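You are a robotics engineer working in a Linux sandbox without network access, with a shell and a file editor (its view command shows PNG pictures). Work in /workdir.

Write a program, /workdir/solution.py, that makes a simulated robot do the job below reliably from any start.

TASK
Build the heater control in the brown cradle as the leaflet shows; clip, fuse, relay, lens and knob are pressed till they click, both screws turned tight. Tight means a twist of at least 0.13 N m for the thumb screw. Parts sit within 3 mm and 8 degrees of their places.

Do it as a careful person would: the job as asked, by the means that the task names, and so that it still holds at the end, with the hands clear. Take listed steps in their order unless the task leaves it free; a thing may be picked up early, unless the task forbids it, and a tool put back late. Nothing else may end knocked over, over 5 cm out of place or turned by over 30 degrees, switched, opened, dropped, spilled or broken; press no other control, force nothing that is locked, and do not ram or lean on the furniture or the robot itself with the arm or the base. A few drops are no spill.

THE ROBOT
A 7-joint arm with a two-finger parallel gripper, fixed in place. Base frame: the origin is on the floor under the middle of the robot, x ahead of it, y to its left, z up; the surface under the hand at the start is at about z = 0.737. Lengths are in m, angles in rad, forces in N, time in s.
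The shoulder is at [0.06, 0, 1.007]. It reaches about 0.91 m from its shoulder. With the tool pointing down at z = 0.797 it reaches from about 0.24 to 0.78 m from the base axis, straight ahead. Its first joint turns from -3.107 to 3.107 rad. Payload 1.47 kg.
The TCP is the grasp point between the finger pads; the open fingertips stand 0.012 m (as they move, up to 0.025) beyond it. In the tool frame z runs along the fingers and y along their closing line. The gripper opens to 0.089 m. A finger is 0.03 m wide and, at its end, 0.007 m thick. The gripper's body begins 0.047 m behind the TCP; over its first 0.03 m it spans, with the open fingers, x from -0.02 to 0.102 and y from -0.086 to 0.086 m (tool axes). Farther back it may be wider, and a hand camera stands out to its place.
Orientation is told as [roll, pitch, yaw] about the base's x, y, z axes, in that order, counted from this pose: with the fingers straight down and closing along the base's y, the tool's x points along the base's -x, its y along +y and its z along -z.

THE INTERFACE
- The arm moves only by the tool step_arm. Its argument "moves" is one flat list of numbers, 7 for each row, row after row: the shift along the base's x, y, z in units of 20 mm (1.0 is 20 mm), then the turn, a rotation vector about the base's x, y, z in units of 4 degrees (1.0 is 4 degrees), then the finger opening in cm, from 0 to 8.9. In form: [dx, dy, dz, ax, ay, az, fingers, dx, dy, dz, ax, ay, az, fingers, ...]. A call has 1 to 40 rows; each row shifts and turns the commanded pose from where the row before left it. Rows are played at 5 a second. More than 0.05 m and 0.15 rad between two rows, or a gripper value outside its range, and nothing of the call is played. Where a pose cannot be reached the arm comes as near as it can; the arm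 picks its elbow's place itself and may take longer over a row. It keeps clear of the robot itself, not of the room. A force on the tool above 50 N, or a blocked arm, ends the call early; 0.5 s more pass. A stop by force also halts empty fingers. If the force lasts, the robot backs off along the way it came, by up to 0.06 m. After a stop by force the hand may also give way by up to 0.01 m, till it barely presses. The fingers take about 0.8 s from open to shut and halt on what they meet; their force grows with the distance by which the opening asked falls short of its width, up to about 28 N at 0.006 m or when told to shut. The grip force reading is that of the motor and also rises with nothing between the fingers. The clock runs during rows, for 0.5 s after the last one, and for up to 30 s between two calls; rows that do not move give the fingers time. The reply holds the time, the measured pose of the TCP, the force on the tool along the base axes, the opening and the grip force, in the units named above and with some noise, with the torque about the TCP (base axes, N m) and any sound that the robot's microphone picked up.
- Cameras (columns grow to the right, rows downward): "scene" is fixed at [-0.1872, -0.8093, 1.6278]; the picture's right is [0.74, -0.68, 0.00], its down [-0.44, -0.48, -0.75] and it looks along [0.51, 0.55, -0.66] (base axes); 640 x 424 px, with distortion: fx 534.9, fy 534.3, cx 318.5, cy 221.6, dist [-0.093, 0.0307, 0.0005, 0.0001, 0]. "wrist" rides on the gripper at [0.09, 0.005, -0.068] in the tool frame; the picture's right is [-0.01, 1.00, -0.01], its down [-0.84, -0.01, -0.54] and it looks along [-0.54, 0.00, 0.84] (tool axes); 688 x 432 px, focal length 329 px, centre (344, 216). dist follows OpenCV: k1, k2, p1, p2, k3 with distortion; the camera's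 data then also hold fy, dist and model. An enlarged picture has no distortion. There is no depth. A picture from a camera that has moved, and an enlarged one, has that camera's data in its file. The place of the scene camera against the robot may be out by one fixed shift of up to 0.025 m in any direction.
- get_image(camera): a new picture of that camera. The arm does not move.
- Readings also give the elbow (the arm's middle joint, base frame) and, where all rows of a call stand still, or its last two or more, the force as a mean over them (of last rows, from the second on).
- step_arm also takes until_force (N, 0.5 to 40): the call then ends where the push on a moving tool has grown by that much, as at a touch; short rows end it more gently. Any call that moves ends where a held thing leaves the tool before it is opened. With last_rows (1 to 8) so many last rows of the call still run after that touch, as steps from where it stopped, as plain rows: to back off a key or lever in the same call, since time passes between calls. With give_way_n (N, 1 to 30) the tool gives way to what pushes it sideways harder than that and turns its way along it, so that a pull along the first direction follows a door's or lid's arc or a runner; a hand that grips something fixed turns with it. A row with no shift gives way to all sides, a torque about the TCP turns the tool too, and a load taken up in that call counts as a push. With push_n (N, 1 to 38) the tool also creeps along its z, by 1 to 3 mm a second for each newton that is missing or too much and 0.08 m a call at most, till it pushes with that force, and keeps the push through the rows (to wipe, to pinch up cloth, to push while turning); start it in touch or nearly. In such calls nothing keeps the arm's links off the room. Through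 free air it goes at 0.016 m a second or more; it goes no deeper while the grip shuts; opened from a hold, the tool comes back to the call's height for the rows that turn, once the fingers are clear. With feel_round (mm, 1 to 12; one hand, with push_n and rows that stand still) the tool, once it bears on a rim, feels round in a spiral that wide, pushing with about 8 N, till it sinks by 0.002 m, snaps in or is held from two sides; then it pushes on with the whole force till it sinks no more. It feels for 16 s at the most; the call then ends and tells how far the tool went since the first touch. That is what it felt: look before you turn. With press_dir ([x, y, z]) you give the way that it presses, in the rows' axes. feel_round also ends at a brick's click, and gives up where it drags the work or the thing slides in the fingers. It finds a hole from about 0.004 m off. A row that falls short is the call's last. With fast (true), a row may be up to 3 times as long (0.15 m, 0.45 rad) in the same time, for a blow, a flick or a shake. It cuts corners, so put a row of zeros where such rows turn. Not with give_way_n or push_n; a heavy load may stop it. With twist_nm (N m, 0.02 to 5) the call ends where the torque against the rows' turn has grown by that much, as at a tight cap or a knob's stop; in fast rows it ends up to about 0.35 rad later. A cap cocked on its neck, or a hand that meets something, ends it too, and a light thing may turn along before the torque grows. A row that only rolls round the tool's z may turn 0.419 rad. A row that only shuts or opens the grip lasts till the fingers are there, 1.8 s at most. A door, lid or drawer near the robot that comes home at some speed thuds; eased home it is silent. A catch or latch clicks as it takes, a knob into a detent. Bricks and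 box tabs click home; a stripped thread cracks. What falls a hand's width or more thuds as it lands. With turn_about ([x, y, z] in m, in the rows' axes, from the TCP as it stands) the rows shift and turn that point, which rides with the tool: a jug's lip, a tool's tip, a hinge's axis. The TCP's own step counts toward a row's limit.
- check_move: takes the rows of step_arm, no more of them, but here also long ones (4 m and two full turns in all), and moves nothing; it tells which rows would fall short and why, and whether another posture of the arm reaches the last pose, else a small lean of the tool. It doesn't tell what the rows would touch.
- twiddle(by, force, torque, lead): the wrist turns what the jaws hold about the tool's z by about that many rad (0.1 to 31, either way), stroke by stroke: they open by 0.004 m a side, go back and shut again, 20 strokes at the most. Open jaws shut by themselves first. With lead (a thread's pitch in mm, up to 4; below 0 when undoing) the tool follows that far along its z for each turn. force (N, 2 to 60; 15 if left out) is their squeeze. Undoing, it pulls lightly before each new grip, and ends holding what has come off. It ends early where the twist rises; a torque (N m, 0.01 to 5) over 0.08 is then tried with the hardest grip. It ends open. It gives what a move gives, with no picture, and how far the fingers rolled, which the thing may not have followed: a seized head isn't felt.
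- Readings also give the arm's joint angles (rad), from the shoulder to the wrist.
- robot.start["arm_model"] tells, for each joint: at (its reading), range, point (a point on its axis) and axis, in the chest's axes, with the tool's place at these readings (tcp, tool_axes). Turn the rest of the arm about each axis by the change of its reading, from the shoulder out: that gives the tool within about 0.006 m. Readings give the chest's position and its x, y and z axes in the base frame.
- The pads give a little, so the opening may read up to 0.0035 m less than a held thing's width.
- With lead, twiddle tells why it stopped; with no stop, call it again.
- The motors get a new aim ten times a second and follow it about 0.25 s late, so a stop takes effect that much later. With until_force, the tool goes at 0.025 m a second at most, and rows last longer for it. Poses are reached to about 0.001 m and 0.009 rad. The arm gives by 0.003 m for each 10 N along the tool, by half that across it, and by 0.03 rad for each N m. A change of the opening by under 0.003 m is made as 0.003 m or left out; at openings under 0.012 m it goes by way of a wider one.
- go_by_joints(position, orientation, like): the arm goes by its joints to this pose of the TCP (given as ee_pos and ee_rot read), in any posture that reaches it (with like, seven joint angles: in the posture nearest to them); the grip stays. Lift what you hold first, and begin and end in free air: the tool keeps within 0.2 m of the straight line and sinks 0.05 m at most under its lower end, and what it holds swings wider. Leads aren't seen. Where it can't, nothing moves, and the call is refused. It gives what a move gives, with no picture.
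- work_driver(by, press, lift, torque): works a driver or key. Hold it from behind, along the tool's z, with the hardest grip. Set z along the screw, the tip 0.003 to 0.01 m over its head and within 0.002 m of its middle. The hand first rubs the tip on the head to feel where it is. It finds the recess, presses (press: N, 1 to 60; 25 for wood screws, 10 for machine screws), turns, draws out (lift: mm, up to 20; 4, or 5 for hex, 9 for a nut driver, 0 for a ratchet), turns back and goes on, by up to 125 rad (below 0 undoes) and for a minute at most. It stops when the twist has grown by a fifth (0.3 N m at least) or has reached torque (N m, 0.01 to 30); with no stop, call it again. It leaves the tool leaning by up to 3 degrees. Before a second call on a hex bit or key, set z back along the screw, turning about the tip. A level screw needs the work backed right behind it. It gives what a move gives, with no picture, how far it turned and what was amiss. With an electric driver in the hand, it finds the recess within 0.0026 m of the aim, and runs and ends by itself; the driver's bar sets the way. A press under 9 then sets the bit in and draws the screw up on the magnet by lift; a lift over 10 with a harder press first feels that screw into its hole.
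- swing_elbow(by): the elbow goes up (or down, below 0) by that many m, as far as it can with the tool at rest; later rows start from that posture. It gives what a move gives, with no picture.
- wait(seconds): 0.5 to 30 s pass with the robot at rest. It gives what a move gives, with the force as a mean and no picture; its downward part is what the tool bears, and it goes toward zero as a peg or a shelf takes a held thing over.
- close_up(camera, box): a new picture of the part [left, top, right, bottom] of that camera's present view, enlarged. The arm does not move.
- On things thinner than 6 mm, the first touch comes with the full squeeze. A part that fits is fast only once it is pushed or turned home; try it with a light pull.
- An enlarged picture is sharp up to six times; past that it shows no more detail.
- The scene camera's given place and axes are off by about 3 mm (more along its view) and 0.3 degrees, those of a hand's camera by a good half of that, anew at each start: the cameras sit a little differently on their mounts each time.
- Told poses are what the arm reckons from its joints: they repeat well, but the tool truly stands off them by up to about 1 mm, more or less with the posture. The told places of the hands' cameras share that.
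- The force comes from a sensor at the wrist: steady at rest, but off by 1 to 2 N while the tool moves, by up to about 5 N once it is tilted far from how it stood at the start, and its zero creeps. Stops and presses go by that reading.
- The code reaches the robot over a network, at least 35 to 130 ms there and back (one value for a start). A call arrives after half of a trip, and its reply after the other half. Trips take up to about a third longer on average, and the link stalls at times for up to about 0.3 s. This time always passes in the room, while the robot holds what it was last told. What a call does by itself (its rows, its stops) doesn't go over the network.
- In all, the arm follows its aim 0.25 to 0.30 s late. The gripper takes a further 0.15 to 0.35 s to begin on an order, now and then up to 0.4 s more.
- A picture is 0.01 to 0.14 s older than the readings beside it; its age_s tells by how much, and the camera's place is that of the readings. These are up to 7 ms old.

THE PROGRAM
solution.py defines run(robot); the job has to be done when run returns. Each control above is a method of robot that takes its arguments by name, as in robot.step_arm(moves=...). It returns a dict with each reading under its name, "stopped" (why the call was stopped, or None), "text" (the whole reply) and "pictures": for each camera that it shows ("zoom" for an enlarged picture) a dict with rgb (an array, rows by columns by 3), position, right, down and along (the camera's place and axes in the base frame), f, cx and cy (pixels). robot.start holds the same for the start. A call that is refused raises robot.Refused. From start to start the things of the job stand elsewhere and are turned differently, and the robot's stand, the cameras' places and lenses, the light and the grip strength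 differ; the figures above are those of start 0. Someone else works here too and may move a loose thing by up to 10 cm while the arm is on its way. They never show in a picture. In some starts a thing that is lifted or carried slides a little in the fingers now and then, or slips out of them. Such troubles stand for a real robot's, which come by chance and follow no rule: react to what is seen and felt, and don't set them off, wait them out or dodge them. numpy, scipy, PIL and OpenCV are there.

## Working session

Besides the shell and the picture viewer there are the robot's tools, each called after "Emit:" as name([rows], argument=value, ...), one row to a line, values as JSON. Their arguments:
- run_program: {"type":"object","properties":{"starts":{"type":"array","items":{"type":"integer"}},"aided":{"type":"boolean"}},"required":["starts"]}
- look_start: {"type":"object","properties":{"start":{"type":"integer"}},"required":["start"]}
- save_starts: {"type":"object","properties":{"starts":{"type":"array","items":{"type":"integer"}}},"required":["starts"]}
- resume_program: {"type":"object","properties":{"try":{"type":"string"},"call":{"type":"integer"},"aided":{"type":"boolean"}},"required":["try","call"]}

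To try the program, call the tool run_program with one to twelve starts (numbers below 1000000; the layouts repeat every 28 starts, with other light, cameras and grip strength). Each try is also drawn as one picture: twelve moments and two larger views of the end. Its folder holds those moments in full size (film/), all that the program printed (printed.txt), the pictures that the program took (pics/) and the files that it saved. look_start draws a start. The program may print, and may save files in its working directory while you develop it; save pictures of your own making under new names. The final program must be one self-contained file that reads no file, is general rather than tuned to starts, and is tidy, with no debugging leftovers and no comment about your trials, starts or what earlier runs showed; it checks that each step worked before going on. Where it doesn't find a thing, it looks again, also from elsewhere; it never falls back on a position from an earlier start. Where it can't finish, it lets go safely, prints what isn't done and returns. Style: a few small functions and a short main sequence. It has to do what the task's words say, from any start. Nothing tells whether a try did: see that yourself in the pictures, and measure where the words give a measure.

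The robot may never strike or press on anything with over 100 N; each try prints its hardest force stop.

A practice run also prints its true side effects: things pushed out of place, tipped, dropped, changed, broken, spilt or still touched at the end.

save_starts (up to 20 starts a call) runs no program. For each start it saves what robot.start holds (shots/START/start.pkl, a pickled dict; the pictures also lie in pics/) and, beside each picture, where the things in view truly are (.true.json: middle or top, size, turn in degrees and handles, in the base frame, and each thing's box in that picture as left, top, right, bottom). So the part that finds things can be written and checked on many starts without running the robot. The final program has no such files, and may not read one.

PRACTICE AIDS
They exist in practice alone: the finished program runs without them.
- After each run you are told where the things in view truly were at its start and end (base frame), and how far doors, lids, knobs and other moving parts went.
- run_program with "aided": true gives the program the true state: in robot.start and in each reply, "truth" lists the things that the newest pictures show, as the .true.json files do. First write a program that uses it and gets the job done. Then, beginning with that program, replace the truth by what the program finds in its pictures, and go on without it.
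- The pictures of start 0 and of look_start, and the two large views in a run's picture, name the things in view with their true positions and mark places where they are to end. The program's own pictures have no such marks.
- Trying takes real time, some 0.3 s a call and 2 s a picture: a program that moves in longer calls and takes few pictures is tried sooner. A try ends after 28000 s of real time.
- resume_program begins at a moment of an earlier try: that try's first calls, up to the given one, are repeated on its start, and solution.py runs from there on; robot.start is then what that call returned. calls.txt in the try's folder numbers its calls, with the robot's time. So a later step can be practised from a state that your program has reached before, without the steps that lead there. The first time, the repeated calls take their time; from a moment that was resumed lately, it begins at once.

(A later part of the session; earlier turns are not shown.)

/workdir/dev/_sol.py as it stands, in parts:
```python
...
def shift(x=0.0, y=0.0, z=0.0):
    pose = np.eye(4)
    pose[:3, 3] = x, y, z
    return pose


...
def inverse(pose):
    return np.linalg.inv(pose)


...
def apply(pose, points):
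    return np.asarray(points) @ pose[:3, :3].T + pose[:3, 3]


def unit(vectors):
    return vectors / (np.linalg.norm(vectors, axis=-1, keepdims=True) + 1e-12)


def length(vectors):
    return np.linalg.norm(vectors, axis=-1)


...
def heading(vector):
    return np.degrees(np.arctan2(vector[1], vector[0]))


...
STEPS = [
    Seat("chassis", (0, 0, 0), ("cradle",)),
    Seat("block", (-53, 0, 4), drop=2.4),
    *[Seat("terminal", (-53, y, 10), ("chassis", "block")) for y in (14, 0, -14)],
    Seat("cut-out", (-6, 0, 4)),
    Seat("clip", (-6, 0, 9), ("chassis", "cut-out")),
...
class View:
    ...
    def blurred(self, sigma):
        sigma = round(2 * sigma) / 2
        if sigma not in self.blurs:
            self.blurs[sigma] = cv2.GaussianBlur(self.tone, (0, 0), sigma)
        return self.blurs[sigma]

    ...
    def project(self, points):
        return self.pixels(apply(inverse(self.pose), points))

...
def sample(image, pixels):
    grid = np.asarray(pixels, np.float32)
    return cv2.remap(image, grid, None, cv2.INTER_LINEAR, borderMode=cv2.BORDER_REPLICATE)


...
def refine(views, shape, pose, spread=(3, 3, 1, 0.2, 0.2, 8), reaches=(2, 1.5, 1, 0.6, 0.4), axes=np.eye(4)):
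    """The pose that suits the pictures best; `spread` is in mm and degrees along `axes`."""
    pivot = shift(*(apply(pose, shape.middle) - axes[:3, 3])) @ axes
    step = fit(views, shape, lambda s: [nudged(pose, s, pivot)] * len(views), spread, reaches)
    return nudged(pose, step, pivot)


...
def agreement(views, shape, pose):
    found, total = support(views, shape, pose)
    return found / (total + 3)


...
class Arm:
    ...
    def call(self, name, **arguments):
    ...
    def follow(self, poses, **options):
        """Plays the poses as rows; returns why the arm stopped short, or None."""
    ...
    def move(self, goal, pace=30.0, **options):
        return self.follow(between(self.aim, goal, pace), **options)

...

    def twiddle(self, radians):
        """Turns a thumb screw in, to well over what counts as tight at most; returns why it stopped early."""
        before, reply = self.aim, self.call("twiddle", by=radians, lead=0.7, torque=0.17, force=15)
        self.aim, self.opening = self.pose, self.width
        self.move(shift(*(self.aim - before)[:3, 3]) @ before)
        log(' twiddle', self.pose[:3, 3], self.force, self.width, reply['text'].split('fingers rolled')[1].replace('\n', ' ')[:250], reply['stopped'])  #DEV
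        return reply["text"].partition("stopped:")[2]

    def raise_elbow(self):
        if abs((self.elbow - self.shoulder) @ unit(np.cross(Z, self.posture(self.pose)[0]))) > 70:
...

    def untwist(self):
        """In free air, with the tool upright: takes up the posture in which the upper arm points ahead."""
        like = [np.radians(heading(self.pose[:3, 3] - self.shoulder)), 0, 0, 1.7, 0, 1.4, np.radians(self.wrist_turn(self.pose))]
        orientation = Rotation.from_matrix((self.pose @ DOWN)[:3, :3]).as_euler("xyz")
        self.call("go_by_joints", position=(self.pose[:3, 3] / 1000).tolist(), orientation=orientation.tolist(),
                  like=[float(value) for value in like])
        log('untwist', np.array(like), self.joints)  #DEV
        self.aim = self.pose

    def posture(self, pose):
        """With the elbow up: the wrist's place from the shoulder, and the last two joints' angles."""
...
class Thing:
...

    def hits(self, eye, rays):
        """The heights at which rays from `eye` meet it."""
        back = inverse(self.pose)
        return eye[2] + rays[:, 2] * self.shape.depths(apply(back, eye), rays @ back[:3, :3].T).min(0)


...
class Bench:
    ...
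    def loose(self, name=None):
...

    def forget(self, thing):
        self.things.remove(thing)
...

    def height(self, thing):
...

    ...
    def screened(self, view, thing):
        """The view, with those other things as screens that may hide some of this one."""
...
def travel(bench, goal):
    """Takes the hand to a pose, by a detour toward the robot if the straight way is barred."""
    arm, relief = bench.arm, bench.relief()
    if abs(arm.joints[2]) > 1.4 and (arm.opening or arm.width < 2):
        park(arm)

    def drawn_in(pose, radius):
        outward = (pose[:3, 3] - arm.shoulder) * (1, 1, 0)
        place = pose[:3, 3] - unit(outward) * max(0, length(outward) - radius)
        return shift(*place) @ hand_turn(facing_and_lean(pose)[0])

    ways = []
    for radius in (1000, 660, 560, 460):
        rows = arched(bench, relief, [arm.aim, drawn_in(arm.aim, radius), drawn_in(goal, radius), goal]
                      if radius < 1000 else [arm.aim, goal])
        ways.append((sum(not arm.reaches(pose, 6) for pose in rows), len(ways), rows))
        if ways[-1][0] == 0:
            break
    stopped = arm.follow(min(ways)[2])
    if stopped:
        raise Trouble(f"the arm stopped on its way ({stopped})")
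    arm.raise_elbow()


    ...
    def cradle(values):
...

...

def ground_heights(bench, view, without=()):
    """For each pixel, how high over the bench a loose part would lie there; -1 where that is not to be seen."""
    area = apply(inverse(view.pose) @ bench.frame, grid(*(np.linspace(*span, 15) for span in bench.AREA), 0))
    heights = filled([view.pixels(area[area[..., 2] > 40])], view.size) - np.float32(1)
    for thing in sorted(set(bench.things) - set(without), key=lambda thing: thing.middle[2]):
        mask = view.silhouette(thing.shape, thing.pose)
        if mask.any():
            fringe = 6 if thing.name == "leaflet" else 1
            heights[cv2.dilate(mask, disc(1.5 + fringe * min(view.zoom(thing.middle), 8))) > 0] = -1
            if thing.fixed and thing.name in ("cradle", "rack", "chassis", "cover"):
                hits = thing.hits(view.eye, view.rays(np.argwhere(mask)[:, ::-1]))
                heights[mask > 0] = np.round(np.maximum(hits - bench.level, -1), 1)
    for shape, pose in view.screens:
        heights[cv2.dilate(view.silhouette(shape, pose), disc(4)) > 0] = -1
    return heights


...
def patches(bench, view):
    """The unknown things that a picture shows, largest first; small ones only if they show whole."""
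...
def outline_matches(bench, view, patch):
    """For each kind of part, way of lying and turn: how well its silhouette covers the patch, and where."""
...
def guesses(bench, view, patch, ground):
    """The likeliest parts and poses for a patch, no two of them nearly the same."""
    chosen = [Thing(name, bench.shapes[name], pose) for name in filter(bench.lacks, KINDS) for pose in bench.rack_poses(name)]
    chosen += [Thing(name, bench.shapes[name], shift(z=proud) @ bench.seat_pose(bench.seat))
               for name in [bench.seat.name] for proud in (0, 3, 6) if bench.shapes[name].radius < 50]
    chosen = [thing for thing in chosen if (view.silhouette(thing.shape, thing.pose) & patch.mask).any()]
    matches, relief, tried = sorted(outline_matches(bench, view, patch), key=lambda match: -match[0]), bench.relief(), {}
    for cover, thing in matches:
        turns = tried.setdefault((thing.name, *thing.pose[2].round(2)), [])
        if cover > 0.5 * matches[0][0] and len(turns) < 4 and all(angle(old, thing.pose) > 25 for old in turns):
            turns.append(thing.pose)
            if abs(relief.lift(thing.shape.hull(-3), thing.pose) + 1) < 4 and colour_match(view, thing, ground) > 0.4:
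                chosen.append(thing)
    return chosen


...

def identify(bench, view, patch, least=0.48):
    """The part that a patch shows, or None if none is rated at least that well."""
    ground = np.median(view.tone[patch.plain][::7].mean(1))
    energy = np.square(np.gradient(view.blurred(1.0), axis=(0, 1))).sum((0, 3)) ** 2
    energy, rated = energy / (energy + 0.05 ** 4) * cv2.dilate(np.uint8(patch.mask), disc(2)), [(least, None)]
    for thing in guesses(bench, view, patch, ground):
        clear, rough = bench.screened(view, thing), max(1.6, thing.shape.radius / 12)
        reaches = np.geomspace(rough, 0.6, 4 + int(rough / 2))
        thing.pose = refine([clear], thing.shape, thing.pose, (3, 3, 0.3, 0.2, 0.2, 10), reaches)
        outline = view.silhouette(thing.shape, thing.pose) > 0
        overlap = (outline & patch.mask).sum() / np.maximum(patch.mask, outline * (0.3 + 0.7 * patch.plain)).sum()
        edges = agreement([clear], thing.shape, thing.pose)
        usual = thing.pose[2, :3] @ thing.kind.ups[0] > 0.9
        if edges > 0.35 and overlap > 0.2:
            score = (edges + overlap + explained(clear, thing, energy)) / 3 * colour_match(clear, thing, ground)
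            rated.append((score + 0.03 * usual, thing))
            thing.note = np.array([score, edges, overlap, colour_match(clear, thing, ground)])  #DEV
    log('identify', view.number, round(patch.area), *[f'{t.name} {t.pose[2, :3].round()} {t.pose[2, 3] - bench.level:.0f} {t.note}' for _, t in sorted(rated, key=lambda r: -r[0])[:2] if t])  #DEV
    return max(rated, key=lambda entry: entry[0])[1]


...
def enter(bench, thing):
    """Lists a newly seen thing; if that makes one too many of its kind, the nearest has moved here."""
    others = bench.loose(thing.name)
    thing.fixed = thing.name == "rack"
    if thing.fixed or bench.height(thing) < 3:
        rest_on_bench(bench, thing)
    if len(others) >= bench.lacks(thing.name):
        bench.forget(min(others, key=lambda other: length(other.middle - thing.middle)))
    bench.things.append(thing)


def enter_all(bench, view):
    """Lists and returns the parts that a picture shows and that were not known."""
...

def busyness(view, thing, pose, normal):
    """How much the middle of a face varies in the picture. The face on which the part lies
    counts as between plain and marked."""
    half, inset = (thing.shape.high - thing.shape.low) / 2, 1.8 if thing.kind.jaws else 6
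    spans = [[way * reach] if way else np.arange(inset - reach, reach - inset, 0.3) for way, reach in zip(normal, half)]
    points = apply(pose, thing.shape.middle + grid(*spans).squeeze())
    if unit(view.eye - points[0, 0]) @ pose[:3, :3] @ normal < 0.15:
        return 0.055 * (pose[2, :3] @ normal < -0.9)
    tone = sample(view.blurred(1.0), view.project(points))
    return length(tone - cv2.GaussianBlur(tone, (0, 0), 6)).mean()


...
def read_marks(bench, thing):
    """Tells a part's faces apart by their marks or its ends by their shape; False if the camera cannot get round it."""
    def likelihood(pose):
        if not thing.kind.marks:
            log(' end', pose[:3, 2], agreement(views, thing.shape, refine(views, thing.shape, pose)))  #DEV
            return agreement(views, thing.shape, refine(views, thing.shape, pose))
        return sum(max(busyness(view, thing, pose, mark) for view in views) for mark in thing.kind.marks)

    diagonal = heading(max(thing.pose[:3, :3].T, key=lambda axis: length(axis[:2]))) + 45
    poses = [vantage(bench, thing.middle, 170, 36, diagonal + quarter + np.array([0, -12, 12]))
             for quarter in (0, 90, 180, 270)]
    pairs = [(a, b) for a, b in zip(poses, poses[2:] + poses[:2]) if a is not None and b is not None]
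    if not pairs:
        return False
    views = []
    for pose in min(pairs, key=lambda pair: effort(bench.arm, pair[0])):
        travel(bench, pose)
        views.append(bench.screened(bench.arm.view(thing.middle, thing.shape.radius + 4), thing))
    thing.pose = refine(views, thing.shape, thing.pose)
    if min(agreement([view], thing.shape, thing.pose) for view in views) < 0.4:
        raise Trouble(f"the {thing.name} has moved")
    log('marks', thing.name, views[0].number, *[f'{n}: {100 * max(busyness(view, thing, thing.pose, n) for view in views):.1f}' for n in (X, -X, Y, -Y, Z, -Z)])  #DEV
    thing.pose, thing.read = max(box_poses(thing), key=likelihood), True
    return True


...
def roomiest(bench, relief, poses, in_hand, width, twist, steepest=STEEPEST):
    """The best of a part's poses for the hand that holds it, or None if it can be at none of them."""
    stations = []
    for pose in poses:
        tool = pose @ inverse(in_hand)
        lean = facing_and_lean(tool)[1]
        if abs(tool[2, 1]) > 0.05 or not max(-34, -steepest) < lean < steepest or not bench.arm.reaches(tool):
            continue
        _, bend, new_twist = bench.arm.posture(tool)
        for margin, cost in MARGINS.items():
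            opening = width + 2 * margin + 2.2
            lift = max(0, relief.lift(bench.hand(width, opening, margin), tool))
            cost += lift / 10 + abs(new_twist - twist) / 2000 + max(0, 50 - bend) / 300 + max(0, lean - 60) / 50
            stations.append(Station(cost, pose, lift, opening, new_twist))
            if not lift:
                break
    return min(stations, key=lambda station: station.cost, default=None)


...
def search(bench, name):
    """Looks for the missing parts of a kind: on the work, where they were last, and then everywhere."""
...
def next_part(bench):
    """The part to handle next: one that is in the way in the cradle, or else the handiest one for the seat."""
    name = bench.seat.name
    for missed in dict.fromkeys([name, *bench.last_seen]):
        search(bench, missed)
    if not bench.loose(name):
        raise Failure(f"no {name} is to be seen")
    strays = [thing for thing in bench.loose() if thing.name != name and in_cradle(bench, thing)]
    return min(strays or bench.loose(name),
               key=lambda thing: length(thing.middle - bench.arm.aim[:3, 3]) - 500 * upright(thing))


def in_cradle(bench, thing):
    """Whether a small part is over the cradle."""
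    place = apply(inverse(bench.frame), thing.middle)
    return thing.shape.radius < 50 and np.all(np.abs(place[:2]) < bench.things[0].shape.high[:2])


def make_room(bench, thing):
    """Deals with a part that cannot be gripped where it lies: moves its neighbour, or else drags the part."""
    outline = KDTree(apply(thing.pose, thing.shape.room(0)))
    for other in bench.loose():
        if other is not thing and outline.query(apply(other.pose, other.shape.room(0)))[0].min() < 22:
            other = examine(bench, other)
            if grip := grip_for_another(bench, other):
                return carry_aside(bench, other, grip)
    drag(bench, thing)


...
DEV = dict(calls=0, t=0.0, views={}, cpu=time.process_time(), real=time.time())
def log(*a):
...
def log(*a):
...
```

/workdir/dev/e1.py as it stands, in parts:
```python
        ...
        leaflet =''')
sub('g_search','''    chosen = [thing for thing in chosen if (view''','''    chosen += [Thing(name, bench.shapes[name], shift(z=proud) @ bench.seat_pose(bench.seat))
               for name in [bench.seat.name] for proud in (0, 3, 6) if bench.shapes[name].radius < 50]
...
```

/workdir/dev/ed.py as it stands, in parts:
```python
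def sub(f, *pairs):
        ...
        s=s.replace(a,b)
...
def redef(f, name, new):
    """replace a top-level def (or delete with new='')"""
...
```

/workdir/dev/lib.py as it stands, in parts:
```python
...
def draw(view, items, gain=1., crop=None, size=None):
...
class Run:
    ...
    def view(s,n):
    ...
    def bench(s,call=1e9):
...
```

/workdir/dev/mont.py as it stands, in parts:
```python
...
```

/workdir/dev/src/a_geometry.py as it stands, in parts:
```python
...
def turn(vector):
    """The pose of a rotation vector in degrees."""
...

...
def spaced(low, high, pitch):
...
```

View /workdir/pics/m.png

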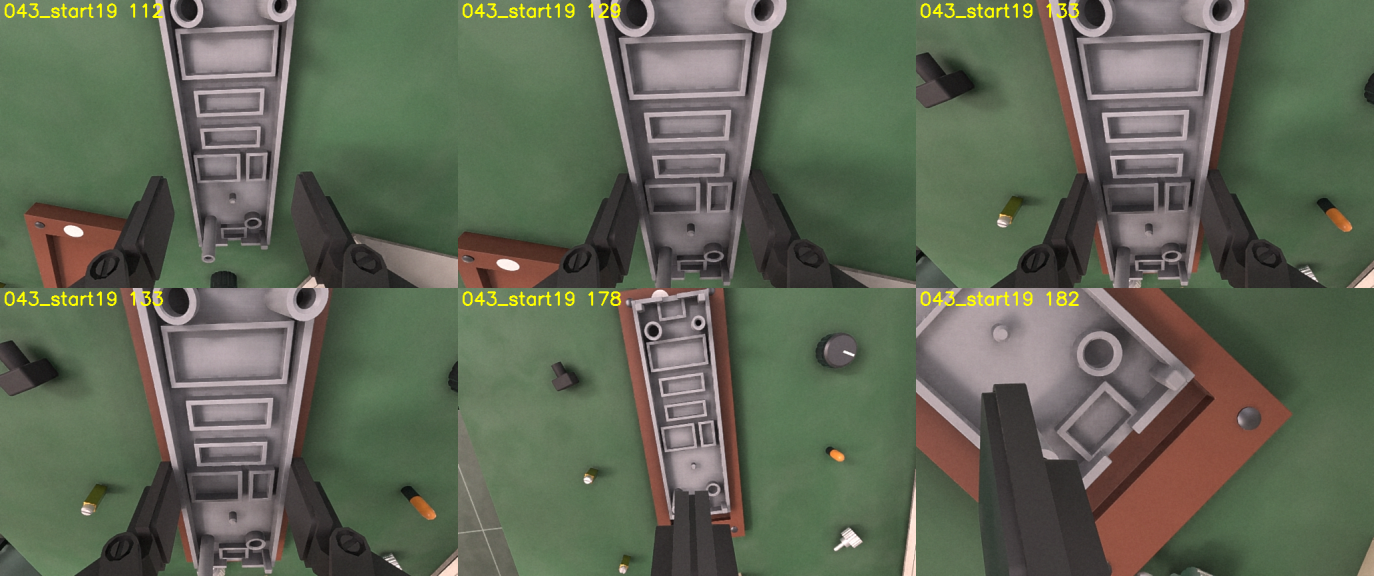

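```bash
cd /workdir/dev && cat lib.py | head -70; cat src/c_vision.py | sed -n 70,165p
```

```text
import glob, sys, pickle, time
sys.path.insert(0,'/workdir/dev')
SRC=''.join(open(f).read() for f in sorted(glob.glob('/workdir/dev/src/*.py')))
open('/workdir/dev/_sol.py','w').write(SRC+open('/workdir/dev/hook.py').read()+'''
def log(*a):
    if DEV.get('verbose'): print(*[round(float(x), 2) if isinstance(x, (float, np.floating)) else x for x in a])
def save(*a): pass
''')
from _sol import *
import _sol
from mont import mont
np.set_printoptions(precision=2, suppress=True, linewidth=200)
def campose(pic):
    T=np.eye(4); R=np.c_[pic['right'],pic['down'],pic['along']]; u,_,v=np.linalg.svd(R); T[:3,:3]=u@v; T[:3,3]=np.array(pic['position'])*1000; return T
def draw(view, items, gain=1., crop=None, size=None):
    im=np.clip(view.rgb[:,:,::-1]*gain,0,255).astype(np.uint8).copy(); allp=[]
    cs=[view.contour(s,T)[1] for s,T in items]
    o=np.zeros(2); k=1
    if crop and len(cs) and len(cs[0]):
        lo,hi=cs[0].min(0),cs[0].max(0); h=(hi-lo).max()/2*crop; o=(lo+hi)/2-h; k=size/(2*h)
        im=cv2.warpAffine(im,np.array([[k,0,-k*o[0]],[0,k,-k*o[1]]]),(size,size),flags=cv2.INTER_CUBIC)
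    for px,col in zip(cs,itertools.cycle([(255,0,255),(0,255,255),(255,255,0),(0,0,255)])):
        for p in (px-o)*k: cv2.circle(im,tuple(np.int32(np.round(p*16))),12,col,-1,cv2.LINE_AA,4)
    return im

class Run:
    def __init__(s,name):
        s.dir=sorted(glob.glob(f'/workdir/runs/{name}'))[-1]
        s.views={v[0]:v for v in load_all(s.dir+'/views.pkl')}
        try: s.states=load_all(s.dir+'/states.pkl')
        except FileNotFoundError: s.states=[]
        files=[f for f in sorted(glob.glob(s.dir+'/pics/*.png'),key=lambda f:int(f.split('/')[-1].split('_')[0])) if '/000_' not in f]
        s.files=dict(zip(sorted(s.views),files[-len(s.views):] if len(files)>=len(s.views) else files))
    def view(s,n):
        _,f,c,cp,tp,w=s.views[n]
        v=View(dict(rgb=cv2.imread(s.files[n])[:,:,::-1].copy(),f=f,cx=c[0]+.5,cy=c[1]+.5),cp,[(finger_screen(round(2*w)/2),tp)]); v.tool=tp; v.number=n
        return v
    def bench(s,call=1e9):
        return restore([st for st in s.states if st['call']<=call][-1])
    grid = np.asarray(pixels, np.float32)
    return cv2.remap(image, grid, None, cv2.INTER_LINEAR, borderMode=cv2.BORDER_REPLICATE)


def filled(outlines, size):
    """A mask of the convex hulls of several sets of pixels."""
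    mask = np.zeros(size[::-1], np.uint8)
    for pixels in outlines:
        cv2.fillConvexPoly(mask, cv2.convexHull(np.int32(np.clip(pixels, -8000, 8000) * 4)), 1, shift=2)
    return mask


def disc(radius):
    return cv2.getStructuringElement(cv2.MORPH_ELLIPSE, (2 * round(radius) + 1,) * 2)


def nearest_edges(view, pixels, normals, reach):
    """How many pixels along each normal the picture has an edge, and how distinct it is (0 to 1)."""
    step = max(0.7, reach / 10)
    image = view.blurred(max(1.0, step))
    offsets = np.arange(-12, 13) * step
    lines = pixels[:, None] + offsets[:, None] * normals[:, None]
    aside = 2 * step * (normals @ [[0, 1], [-1, 0]])[:, None]
    left, middle, right = (sample(image, lines + k * aside) for k in (-1, 0, 1))
    across = length(np.gradient(left + middle + right, axis=1)) / 3 * max(1.0, step) / step
    strength = np.maximum(across - length(right - left) / 4, 0)
    peak = (across[:, 1:-1] >= across[:, :-2]) & (across[:, 1:-1] > across[:, 2:])
    distinct = peak * (strength ** 2 / (strength ** 2 + 0.02 ** 2))[:, 1:-1]
    merit = distinct * strength[:, 1:-1] ** 0.3 * np.exp(-(offsets[1:-1] / reach) ** 2)
    rows, best = np.arange(len(pixels)), merit.argmax(1)
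    before, at, after = (across[rows, best + k] for k in range(3))
    fraction = np.clip((before - after) / (2 * (before - 2 * at + after) - 1e-9), -0.5, 0.5)
    return offsets[best + 1] + fraction * step, distinct[rows, best]


def fit(views, shape, arrange, spread, reaches):
    """The parameters for which arrange(parameters), a pose for each view, lays the shape on the
    pictures' edges. `spread` is how far each parameter is expected to be from zero."""
    values, stiffness = np.zeros(len(spread)), 1 / np.square(spread)
    for reach in reaches:
        poses = arrange(values)
        varied = [arrange(values + 1e-3 * step) for step in np.eye(len(values))]
        rows = [edge_equations(view, shape, poses[i], [other[i] for other in varied], reach)
                for i, view in enumerate(views)]
        weights, gaps, slopes = np.split(np.vstack(rows), [1, 2], axis=1)
        change = np.zeros(len(values))
        for attempt in range(6):
            softness = reach / (3 if attempt else 1)
            trust = 15 * weights / (1 + ((gaps - slopes @ change[:, None]) / softness) ** 2) ** 1.5
            change = np.linalg.solve(slopes.T @ (trust * slopes) + np.diag(stiffness),
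                                     slopes.T @ (trust * gaps)[:, 0] - stiffness * values)
        values += change
    return values


def edge_equations(view, shape, pose, varied, reach):
    """For each contour point: its weight, its gap to the picture's edge, and how parameters move it."""
    points, pixels, normals, weights = view.contour(shape, pose)
    if not len(points):
        return np.zeros((0, 2 + len(varied)))
    zoom = view.zoom(apply(pose, points.mean(0)))
    gaps, distinct = nearest_edges(view, pixels, normals, max(2.0, reach * zoom))
    slopes = [dot(view.project(apply(other, points)) - pixels, normals) / zoom / 1e-3 for other in varied]
    return np.column_stack([weights * distinct, gaps / zoom, *slopes])


def refine(views, shape, pose, spread=(3, 3, 1, 0.2, 0.2, 8), reaches=(2, 1.5, 1, 0.6, 0.4), axes=np.eye(4)):
    """The pose that suits the pictures best; `spread` is in mm and degrees along `axes`."""
    pivot = shift(*(apply(pose, shape.middle) - axes[:3, 3])) @ axes
    step = fit(views, shape, lambda s: [nudged(pose, s, pivot)] * len(views), spread, reaches)
    return nudged(pose, step, pivot)


def support(views, shape, pose):
    """The length of contour that lies on edges in the pictures, and the length that is in view."""
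    found = total = 0.0
    for view in views:
        points, pixels, normals, weights = view.contour(shape, pose)
        if len(points):
            tolerance = 0.8 + 0.25 * view.zoom(apply(pose, points.mean(0)))
            gaps, distinct = nearest_edges(view, pixels, normals, 1.5 * tolerance)
            glaring = sample(view.rgb, [pixels - 3 * normals, pixels + 3 * normals]).mean(2).min(0) > 228
            weights = weights * np.where(glaring, 0.25, 1)
            found += (weights * distinct) @ np.exp(-(gaps / tolerance) ** 4)
            total += weights.sum()
    return found, total


def agreement(views, shape, pose):
    found, total = support(views, shape, pose)
    return found / (total + 3)
```

```bash
cd /workdir/dev && cat > t1.py <<'E'
from lib import *
r=Run('043_start19'); ims=[]
for n in (110,114,117,123):
    b=r.bench(n); b.seat=STEPS[0]
    for t in b.loose('chassis'): b.things.remove(t)
    v=r.view(n); ps=patches(b,v); p=ps[0]
    t=identify(b,v,p,0.1)
    im=draw(v,[(t.shape,t.pose)] if t else [])
    cs=cv2.findContours(np.uint8(p.mask),cv2.RETR_LIST,cv2.CHAIN_APPROX_NONE)[0]; cv2.drawContours(im,cs,-1,(0,255,255),1)
    ims.append(im); print(n,p.levels-b.level,p.radius,[(t.name,apply(inverse(b.frame),t.middle).round()) for t in b.loose('cut-out')])
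cv2.imwrite('/workdir/pics/m.png',np.vstack([np.hstack(ims[:2]),np.hstack(ims[2:])]))
E
python3 t1.py
```

```text
110 [0.] 114.39971050167753 [('cut-out', array([-246., -120.,    9.]))]
114 [0.] 106.43233290762888 [('cut-out', array([-299.,   45.,   15.]))]
117 [0.] 113.81380251461142 [('cut-out', array([-299.,   45.,   15.]))]
123 [0.] 110.88488581807508 [('cut-out', array([-299.,   45.,   15.]))]
```

View /workdir/pics/m.png

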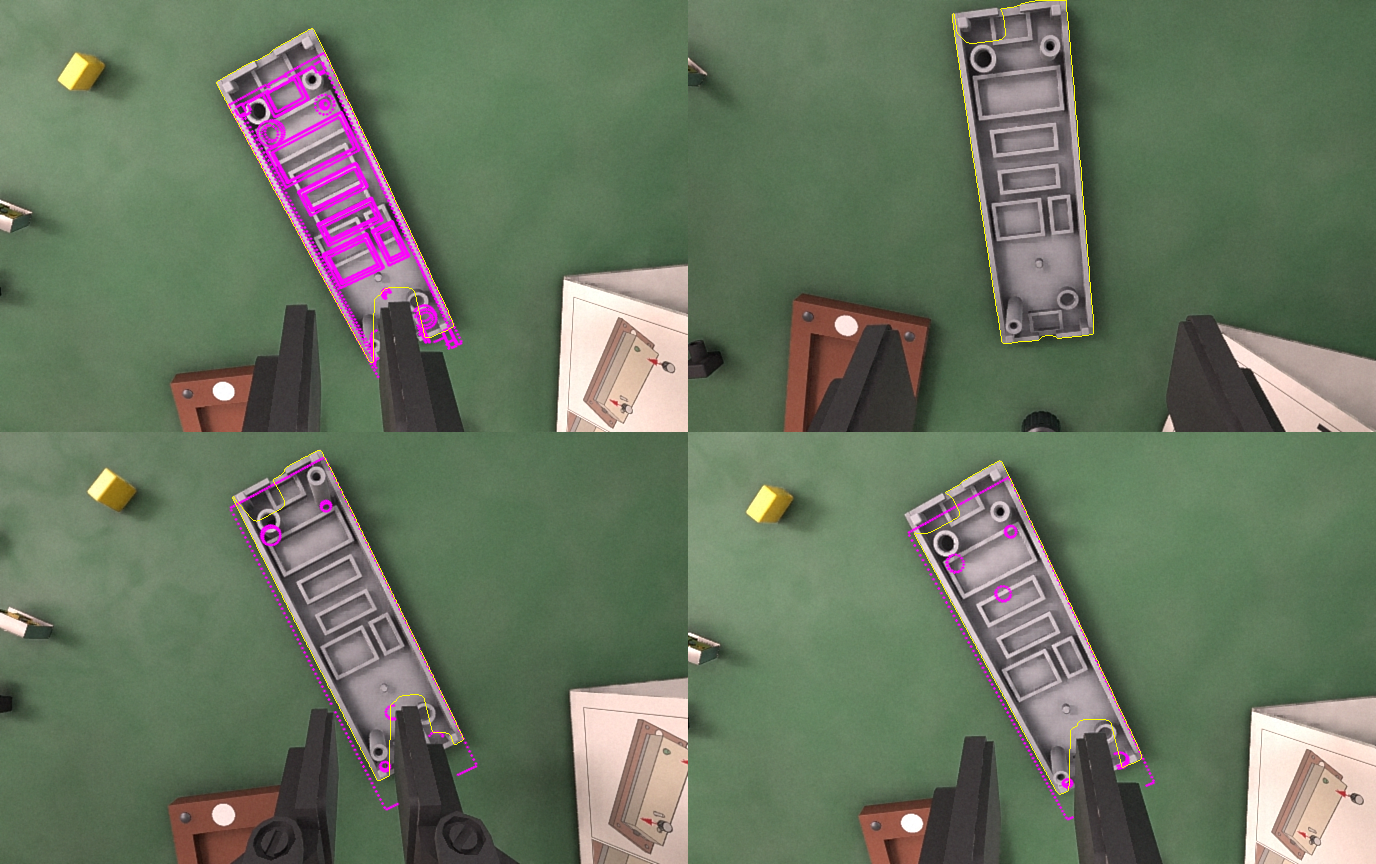

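```bash
cd /workdir/dev && cat > st1.py <<'E'
import re,glob,collections,numpy as np
D=collections.defaultdict(list); low=[]
for f in glob.glob('../runs/03[4-9]*/log.txt')+glob.glob('../runs/04*/log.txt'):
    for l in open(f):
        m=re.search(r'identify (\d+) (\d+) (\S+) \[([^]]*)\] (-?\d+) \[([^]]*)\]',l)
        if m:
            s=[float(x) for x in m[6].split()]
            if s[0]>0.46:
                D[m[3]].append(s[1])
                if s[1]<0.55: low.append((f.split('/')[2],m[1],m[3],m[5],s[1]))
for k,v in D.items(): print(k,len(v),np.percentile(v,[0,1,3,10,50]).round(2))
g=collections.defaultdict(list)
for r,n,k,h,e in low: g[r].append(f'{n}:{k[:4]}@{h}:{e}')
for r in sorted(g): print(r,*g[r][:7])
E
python3 st1.py
```

```text
chassis 80 [0.37 0.37 0.37 0.7  0.84]
capacitor 78 [0.38 0.53 0.86 0.89 0.93]
fuse 135 [0.82 0.85 0.88 0.9  0.93]
clip 152 [0.35 0.39 0.42 0.53 0.89]
block 94 [0.36 0.39 0.48 0.81 0.89]
relay 115 [0.79 0.83 0.84 0.89 0.93]
spindle 72 [0.35 0.41 0.52 0.64 0.79]
cover 60 [0.47 0.57 0.66 0.75 0.88]
knob 62 [0.37 0.45 0.52 0.59 0.68]
grommet 189 [0.35 0.41 0.47 0.67 0.9 ]
terminal 297 [0.36 0.43 0.6  0.71 0.82]
lamp 104 [0.57 0.6  0.67 0.7  0.79]
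rack 34 [0.42 0.44 0.47 0.68 0.8 ]
lens 74 [0.5  0.57 0.59 0.66 0.78]
plunger 98 [0.44 0.44 0.46 0.58 0.79]
cut-out 103 [0.36 0.38 0.39 0.41 0.79]
screw 184 [0.37 0.44 0.47 0.71 0.83]
034_start11 36:cut-@-0:0.54 43:rack@-0:0.42 114:chas@15:0.38 116:chas@12:0.51 301:term@18:0.36 305:term@18:0.43 307:term@14:0.44
034_start5 40:cut-@-0:0.54
034_start8 548:scre@66:0.44 550:scre@66:0.46 552:scre@66:0.47 554:scre@66:0.47 556:scre@66:0.48 558:scre@66:0.48
035_start9 470:spin@0:0.43
036_start11 38:cut-@-0:0.51 45:rack@-0:0.47
036_start13 49:knob@-0:0.54
037_start1 817:grom@-0:0.54 819:grom@0:0.44 1000:grom@0:0.47 1360:cove@1:0.47
037_start10 855:grom@-0:0.48
037_start12 419:clip@6:0.47 426:clip@6:0.53 469:clip@5:0.43
037_start8 433:clip@5:0.41 438:clip@5:0.42 442:capa@0:0.38 464:clip@6:0.51 464:clip@6:0.54 499:clip@6:0.54 529:clip@5:0.43
038_start1 45:cut-@-0:0.47 109:lens@0:0.5 972:plun@24:0.47 1056:plun@24:0.44 1140:plun@24:0.46 1225:plun@24:0.5 1310:plun@24:0.5
038_start2 347:cut-@5:0.52
038_start3 191:clip@6:0.51
041_start1 1422:knob@19:0.5 1435:knob@19:0.52 1461:knob@15:0.37
042_start14 50:cut-@-0:0.36 50:term@-0:0.36 60:bloc@21:0.36 100:bloc@9:0.39 100:clip@6:0.35 110:cut-@4:0.4 110:clip@6:0.39
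042_start15 61:chas@-2:0.46
042_start16 109:chas@-1:0.37 109:cut-@0:0.38 171:cut-@6:0.46 271:cut-@6:0.38
042_start17 495:spin@0:0.51
042_start19 49:term@28:0.52
042_start6 560:spin@0:0.35
043_start19 110:chas@-0:0.37 110:cut-@-0:0.44 110:cut-@15:0.39 110:cut-@15:0.39 123:chas@-0:0.37 123:cut-@0:0.45 123:cut-@15:0.42
043_start21 56:rack@-0:0.48 56:chas@0:0.37 56:bloc@14:0.48 56:bloc@14:0.48
043_start23 48:scre@9:0.44 644:scre@26:0.37
043_start24 56:cut-@-0:0.4 56:cut-@14:0.39 56:term@-0:0.39 58:cut-@-0:0.41 58:cut-@-0:0.41 59:cut-@-0:0.43 84:clip@6:0.42
043_start25 42:term@-0:0.54 43:cut-@5:0.4
```

```bash
cd /workdir/dev && cat ed.py && cat > e.py <<'E'
from ed import *
redef('d_arm','twiddle','''    def twiddle(self, radians):
        """Turns a thumb screw in, to well over what counts as tight at most; returns why it stopped early."""
        before, reply = self.joints[6], self.call("twiddle", by=radians, lead=0.7, torque=0.17, force=15)
        self.aim, self.opening = self.pose, self.width
        self.follow([self.aim @ turn(roll * Z) for roll in spaced(0, np.degrees(before - self.joints[6]), 8)])
        log(' twiddle', self.pose[:3, 3], self.force, self.width, reply['text'].split('fingers rolled')[1].replace('\\n', ' ')[:250], reply['stopped'])  #DEV
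        return reply["text"].partition("stopped:")[2]
''') if 0 else None
E
grep -n "def spaced" -A6 src/a_geometry.py; grep -n "def hull" -A22 src/a_geometry.py
```

```text
def sub(f, *pairs):
    p=f'/workdir/dev/src/{f}.py' if '/' not in f else f; s=open(p).read()
    for a,b in zip(pairs[::2],pairs[1::2]):
        assert s.count(a)==1, (f,s.count(a),a)
        s=s.replace(a,b)
    open(p,'w').write(s)
def redef(f, name, new):
    """replace a top-level def (or delete with new='')"""
    import re
    p=f'/workdir/dev/src/{f}.py'; s=open(p).read()
    m=re.search(r'^def '+name+r'\(.*?(?=\n\n\n|\Z)', s, re.S|re.M); assert m,name
    end=m.end(); tail=s[end:]
    if new: s=s[:m.start()]+new.strip('\n')+(tail or '\n')
    else: s=s[:m.start()]+tail[3:] if tail else s[:m.start()].rstrip('\n')+'\n'
    open(p,'w').write(s)
87:def spaced(low, high, pitch):
88-    count = max(1, int((high - low) / pitch + 0.51))
89-    return low + (np.arange(count) + 0.5) * (high - low) / count
90-
91-
92-def grid(*axes):
93-    return np.stack(np.meshgrid(*axes, indexing="ij"), -1)
185:    def hull(self, margin):
186-        """Points on its edges, and the same points spread outward by a margin in x and y."""
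187-        points = self.edges[:, :3] + (self.edges[:, 6:9] + self.edges[:, 9:12]) * self.edges[:, 12:]
188-        growth = 2 * margin / (self.high - self.low) * (1, 1, 0)
189-        return np.vstack([points + share * growth * (points - self.middle) for share in (0.3, 1)])
190-
191-    def room(self, margin):
192-        """Points on the faces of the box round it, with a margin in x and y."""
193-        low, high = self.low - margin * (X + Y), self.high + margin * (X + Y)
194-        points = grid(*(np.linspace(a, b, int((b - a) / 2) + 2) for a, b in zip(low, high)))
195-        return points[((points == low) | (points == high)).any(-1)]
196-
197-    def creased(self, edges):
198-        """Which edges of the single solids are edges of the union too."""
199-        a, b = edges[:, 6:9], edges[:, 9:12]
200-        corner = edges[:, :3] + (a + b) * edges[:, 12:]
201-        quadrants = sum(self.contains(corner + 0.1 * (i * a + j * b))
202-                        for i, j in itertools.product((-1, 1), repeat=2))
203-        return (quadrants % 2 == 1) | (length(a) == 0) | (np.abs(dot(a, b)) > 0.01)
204-
205-    def depths(self, eye, rays):
206-        """For each solid and ray, how many ray lengths from `eye` they meet."""
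207-        spans = [solid.span(eye, rays) for solid in self.solids]
```

```bash
cd /workdir/dev && cat > e.py <<'E'
from ed import *
sub('d_arm','''        before, reply = self.aim, self.call(''','''        before, reply = self.joints[6], self.call(''',
'''        self.move(shift(*(self.aim - before)[:3, 3]) @ before)
''','''        back = np.degrees(before - self.joints[6])
        self.follow([self.aim @ turn(roll * Z) for roll in np.linspace(0, back, 2 + int(abs(back) / 8))])
''',
'''    def untwist(self):''','''    def work_loose(self):
        """A small step up, away from the robot's mast on its left and back from the last joint's stop."""
        self.move(shift(4, 0, 6) @ self.aim @ turn(-6 * np.sign(self.joints[6]) * Z))

    def untwist(self):''')
sub('e_bench','''    stopped = arm.follow(min(ways)[2])
    if stopped:
''','''    start, stopped = arm.pose, arm.follow(min(ways)[2])
    if stopped:
        if length((arm.pose - start)[:3, 3]) < 2:
            arm.work_loose()
''')
sub('h_grip','''        _, bend, new_twist = bench.arm.posture(tool)
''','''        wrist, bend, new_twist = bench.arm.posture(tool)
        strain = max(0, 50 - bend) / 300 + max(0, lean - 60) / 50 + max(0, heading(wrist) - 100) / 30
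''','''            cost += lift / 10 + abs(new_twist - twist) / 2000 + max(0, 50 - bend) / 300 + max(0, lean - 60) / 50
''','''            cost += lift / 10 + abs(new_twist - twist) / 2000 + strain
''')
sub('g_search','''for proud in (0, 3, 6) if bench.shapes[name].radius < 50]''','''for proud in (0, 3, 6) if bench.shapes[name].radius < 50 + patch.radius]''',
'''    matches, relief, tried = sorted(outline_matches(bench, view, patch), key=lambda match: -match[0]), bench.relief(), {}
''','''    matches = sorted(outline_matches(bench, view, patch), key=lambda match: -match[0])
    relief, tried = bench.relief(*bench.loose()) if patch.radius > 70 else bench.relief(), {}
''',
'''def identify(bench''','''def fitted_pose(bench, view, thing):
    """A guessed pose, fitted to a picture. A long part may lie aslant on something, and its ribs look alike."""
    shape, rough = thing.shape, max(1.6, thing.shape.radius / 12)
    pose = refine([view], shape, thing.pose, (3, 3, 0.3, 0.2, 0.2, 10), np.geomspace(rough, 0.6, 4 + int(rough / 2)))
    if shape.radius < 50 or not 0.2 < agreement([view], shape, pose) < 0.65:
        return pose
    play = 3 if bench.height(thing) > 3 else 0.1
    poses = [refine([view], shape, pose @ shift(along), (3, 3, play, play, play, 3), (3, 2.5, 2, 1.5, 1, 0.6))
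             for along in range(-15, 16, 5)]
    return max(poses, key=lambda pose: agreement([view], shape, pose))


def identify(bench''',
'''        clear, rough = bench.screened(view, thing), max(1.6, thing.shape.radius / 12)
        reaches = np.geomspace(rough, 0.6, 4 + int(rough / 2))
        thing.pose = refine([clear], thing.shape, thing.pose, (3, 3, 0.3, 0.2, 0.2, 10), reaches)
''','''        clear = bench.screened(view, thing)
        thing.pose = fitted_pose(bench, clear, thing)
''','''        if edges > 0.35 and overlap > 0.2:''','''        if edges > (0.55 if thing.name == "chassis" else 0.4) and overlap > 0.2:''',
'''    bench.things.append(thing)


def enter_all''','''    for other in bench.loose():
        if thing.shape.radius > 50 and not thing.fixed and thing.spans(other.middle) and bench.height(other) < 3:
            bench.forget(other)
    bench.things.append(thing)


def enter_all''',
'''    """How much the middle of a face varies in the picture. The face on which the part lies
    counts as between plain and marked."""''','''    """How much the middle of a face varies in the pictures; one that they don't show counts as between plain and marked."""''',
'def busyness(view, thing','def busyness(views, thing',
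'''    if unit(view.eye - points[0, 0]) @ pose[:3, :3] @ normal < 0.15:
        return 0.055 * (pose[2, :3] @ normal < -0.9)
    tone = sample(view.blurred(1.0), view.project(points))
    return length(tone - cv2.GaussianBlur(tone, (0, 0), 6)).mean()
''','''    tones = [sample(view.blurred(1.0), view.project(points)) for view in views
             if unit(view.eye - points[0, 0]) @ pose[:3, :3] @ normal > 0.15]
    return max((length(tone - cv2.GaussianBlur(tone, (0, 0), 6)).mean() for tone in tones), default=UNSEEN)
''','sum(max(busyness(view, thing, pose, mark) for view in views) for mark','sum(busyness(views, thing, pose, mark) for mark',
'100 * max(busyness(view, thing, thing.pose, n) for view in views)','100 * busyness(views, thing, thing.pose, n)',
'''def ground_heights''','''UNSEEN = 0.055      # a face's busyness that lies between plain and marked


def ground_heights''',
'''; one that they don't show counts as between plain and marked."""''','''."""''')
sub('e_bench','''    def hits(self''','''    def spans(self, point):
        """Whether a point lies within its length and width."""
        return np.all(np.abs(apply(inverse(self.pose), point))[:2] < self.shape.high[:2])

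    def hits(self''')
redef('j_main','in_cradle','''def in_cradle(bench, thing):
    """Whether a small part is over the cradle."""
    return thing.shape.radius < 50 and bench.things[0].spans(thing.middle)
''')
E
python3 e.py; cat > t1.py <<'E'
from lib import *
DEV['verbose']=1; ims=[]
for run,n in [('043_start19',110),('043_start19',114),('043_start19',123),('043_start19',178),('042_start16',109),('042_start15',61),('043_start21',56),('034_start11',114),('043_start24',56)]:
    r=Run(run); b=r.bench(n); b.seat=STEPS[0]
    for t in b.loose('chassis'): b.things.remove(t)
    v=r.view(n); t0=time.time(); e=enter_all(b,v); print(run,n,round(time.time()-t0,1),[t.name for t in e],[(t.name,round(b.height(t))) for t in b.loose() if b.loose('chassis') and b.loose('chassis')[0].spans(t.middle)])
    ims.append(cv2.resize(draw(v,[(t.shape,t.pose) for t in e]),(458,288),interpolation=cv2.INTER_AREA))
cv2.imwrite('/workdir/pics/m.png',np.vstack([np.hstack(ims[i:i+3]) for i in (0,3,6)]))
E
python3 t1.py | cut -c1-170; grep -h "marks \(fuse\|relay\)" ../runs/04*/log.txt ../runs/03[4-9]*/log.txt| sed -E 's/\[[^]]*\]:?//g' | awk '{printf "%s %s %s; ", substr($2,1,1),$8,$9}'
```

```text
identify 110 11436 chassis [-0. -0.  1.] 0 [0.85 0.84 0.96 0.99]
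043_start19 110 2.5 ['chassis'] [('chassis', 0)]
identify 114 12385 chassis [-0. -0.  1.] 0 [0.87 0.87 0.97 1.  ]
043_start19 114 1.9 ['chassis'] [('chassis', 0)]
identify 123 11053 chassis [ 0. -0.  1.] -0 [0.74 0.6  0.93 0.99]
043_start19 123 2.5 ['chassis'] [('chassis', 0)]
identify 178 56
identify 178 38
identify 178 30
identify 178 19
043_start19 178 3.8 [] []
identify 109 9860 chassis [0. 0. 1.] -0 [0.84 0.83 0.93 0.98]
042_start16 109 2.6 ['chassis'] [('chassis', 0)]
identify 61 11752 chassis [-0. -0.  1.] -1 [0.82 0.68 0.99 0.99]
identify 61 374 screw [ 1.  0. -0.] 9 [0.85 0.87 0.91 1.  ]
identify 61 111 terminal [ 0. -0.  1.] -0 [0.8  0.69 0.88 0.95] terminal [0. 0. 1.] -0 [0.79 0.68 0.87 0.96]
042_start15 61 3.7 ['chassis', 'screw', 'terminal'] [('chassis', 0)]
identify 56 16338 rack [-0. -0.  1.] -1 [0.52 0.48 0.71 0.97]
identify 56 7058 chassis [ 0. -0.  1.] 0 [0.84 0.8  0.99 0.98]
identify 56 409 screw [ 1. -0.  0.] 9 [0.86 0.84 0.89 1.  ]
identify 56 112 terminal [ 0. -0.  1.] 6 [0.78 0.66 0.93 0.92] terminal [ 0. -0.  1.] 6 [0.78 0.66 0.93 0.92]
identify 56 4606 block [ 1.  0. -0.] 9 [0.3  0.43 0.27 0.96]
identify 56 2299
identify 56 2299 block [ 0. -0. -1.] 14 [0.48 0.48 0.57 0.94]
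identify 56 309 plunger [0. 0. 1.] 18 [0.57 0.6  0.69 0.85]
identify 56 4606 block [ 1.  0. -0.] 9 [0.3  0.43 0.27 0.96]
identify 56 2299
identify 56 2299 block [ 0. -0. -1.] 14 [0.48 0.48 0.57 0.94]
043_start21 56 17.8 ['rack', 'chassis', 'screw', 'terminal', 'plunger'] [('chassis', 0)]
identify 114 14010 cover [ 0. -0.  1.] 3 [0.37 0.46 0.8  0.78]
identify 114 3584
identify 114 10281 cover [-0. -0.  1.] 2 [0.4  0.57 0.89 0.75]
034_start11 114 8.4 [] []
identify 56 12027 cover [ 0. -0.  1.] 0 [0.7  0.75 0.91 0.99] cover [-0.  0.  1.] 0 [0.69 0.74 0.91 0.99]
identify 56 830 relay [ 1.  0. -0.] 9 [0.9  0.8  0.96 1.  ] relay [ 1. -0. -0.] 9 [0.9  0.8  0.96 1.  ]
identify 56 371 grommet [0. 0. 1.] -0 [0.87 0.9  0.83 1.  ] grommet [-0.  1. -0.] 8 [0.81 0.8  0.82 0.99]
identify 56 902
identify 56 425 clip [-0.  0.  1.] -0 [0.39 0.43 0.46 0.92]
identify 56 464 cut-out [ 0. -0.  1.] -0 [0.56 0.4  0.79 0.9 ]
identify 56 429 terminal [ 0. -0.  1.] 0 [0.34 0.4  0.37 0.85]
identify 56 258
identify 56 161 lamp [ 1. -0. -0.] 4 [0.31 0.41 0.72 0.51]
043_start24 56 11.0 ['cover', 'relay', 'grommet', 'cut-out'] []
r 1.4 1.3; f 1.6 42.0; r 1.2 13.6; f 31.9 1.6; r 0.9 17.3; f 2.0 33.1; r 1.3 14.0; f 1.4 37.4; r 19.7 1.4; f 1.2 22.9; r 1.9 1.9; f 23.9 1.6; r 2.0 1.5; f 35.6 1.8; f 1.8 33.0; r 18.4 4.0; f 45.0 2.4; r 1.3 15.0; f 2.1 33.0; r 2.9 2.0; f 33.9 2.4; r 1.9 15.1; f 21.6 1.5; r 1.3 1.2; f 1.1 0.0; r 1.3 1.8; r 16.2 5.5; f 1.7 20.6; f 1.4 20.4; r 1.1 13.1; f 1.4 46.1; r 1.8 1.9; f 23.3 1.9; r 10.8 3.1; r 3.5 3.6; f 36.4 2.6; r 20.6 1.1; f 52.6 1.8; r 8.4 1.5; f 32.4 1.7; r 1.4 9.1; f 45.9 1.7; r 13.0 1.0; f 32.0 1.5; f 2.0 20.1; r 2.1 2.1; r 18.0 3.1; f 3.0 46.0; f 22.7 0.0; r 13.4 1.2; r 1.1 1.2; r 1.1 17.7; f 31.0 1.0; f 35.2 0.0; r 1.1 1.3; r 1.1 1.1; f 45.4 1.6; f 14.1 0.0; r 2.7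 15.2; r 9.1 0.0; f 2.9 45.9; f 2.7 31.3; r 2.8 2.2; r 2.0 3.0; f 3.3 28.1; f 29.9 0.0; r 13.1 1.9; r 1.2 0.0; f 39.5 1.7; f 54.7 0.0; 
```

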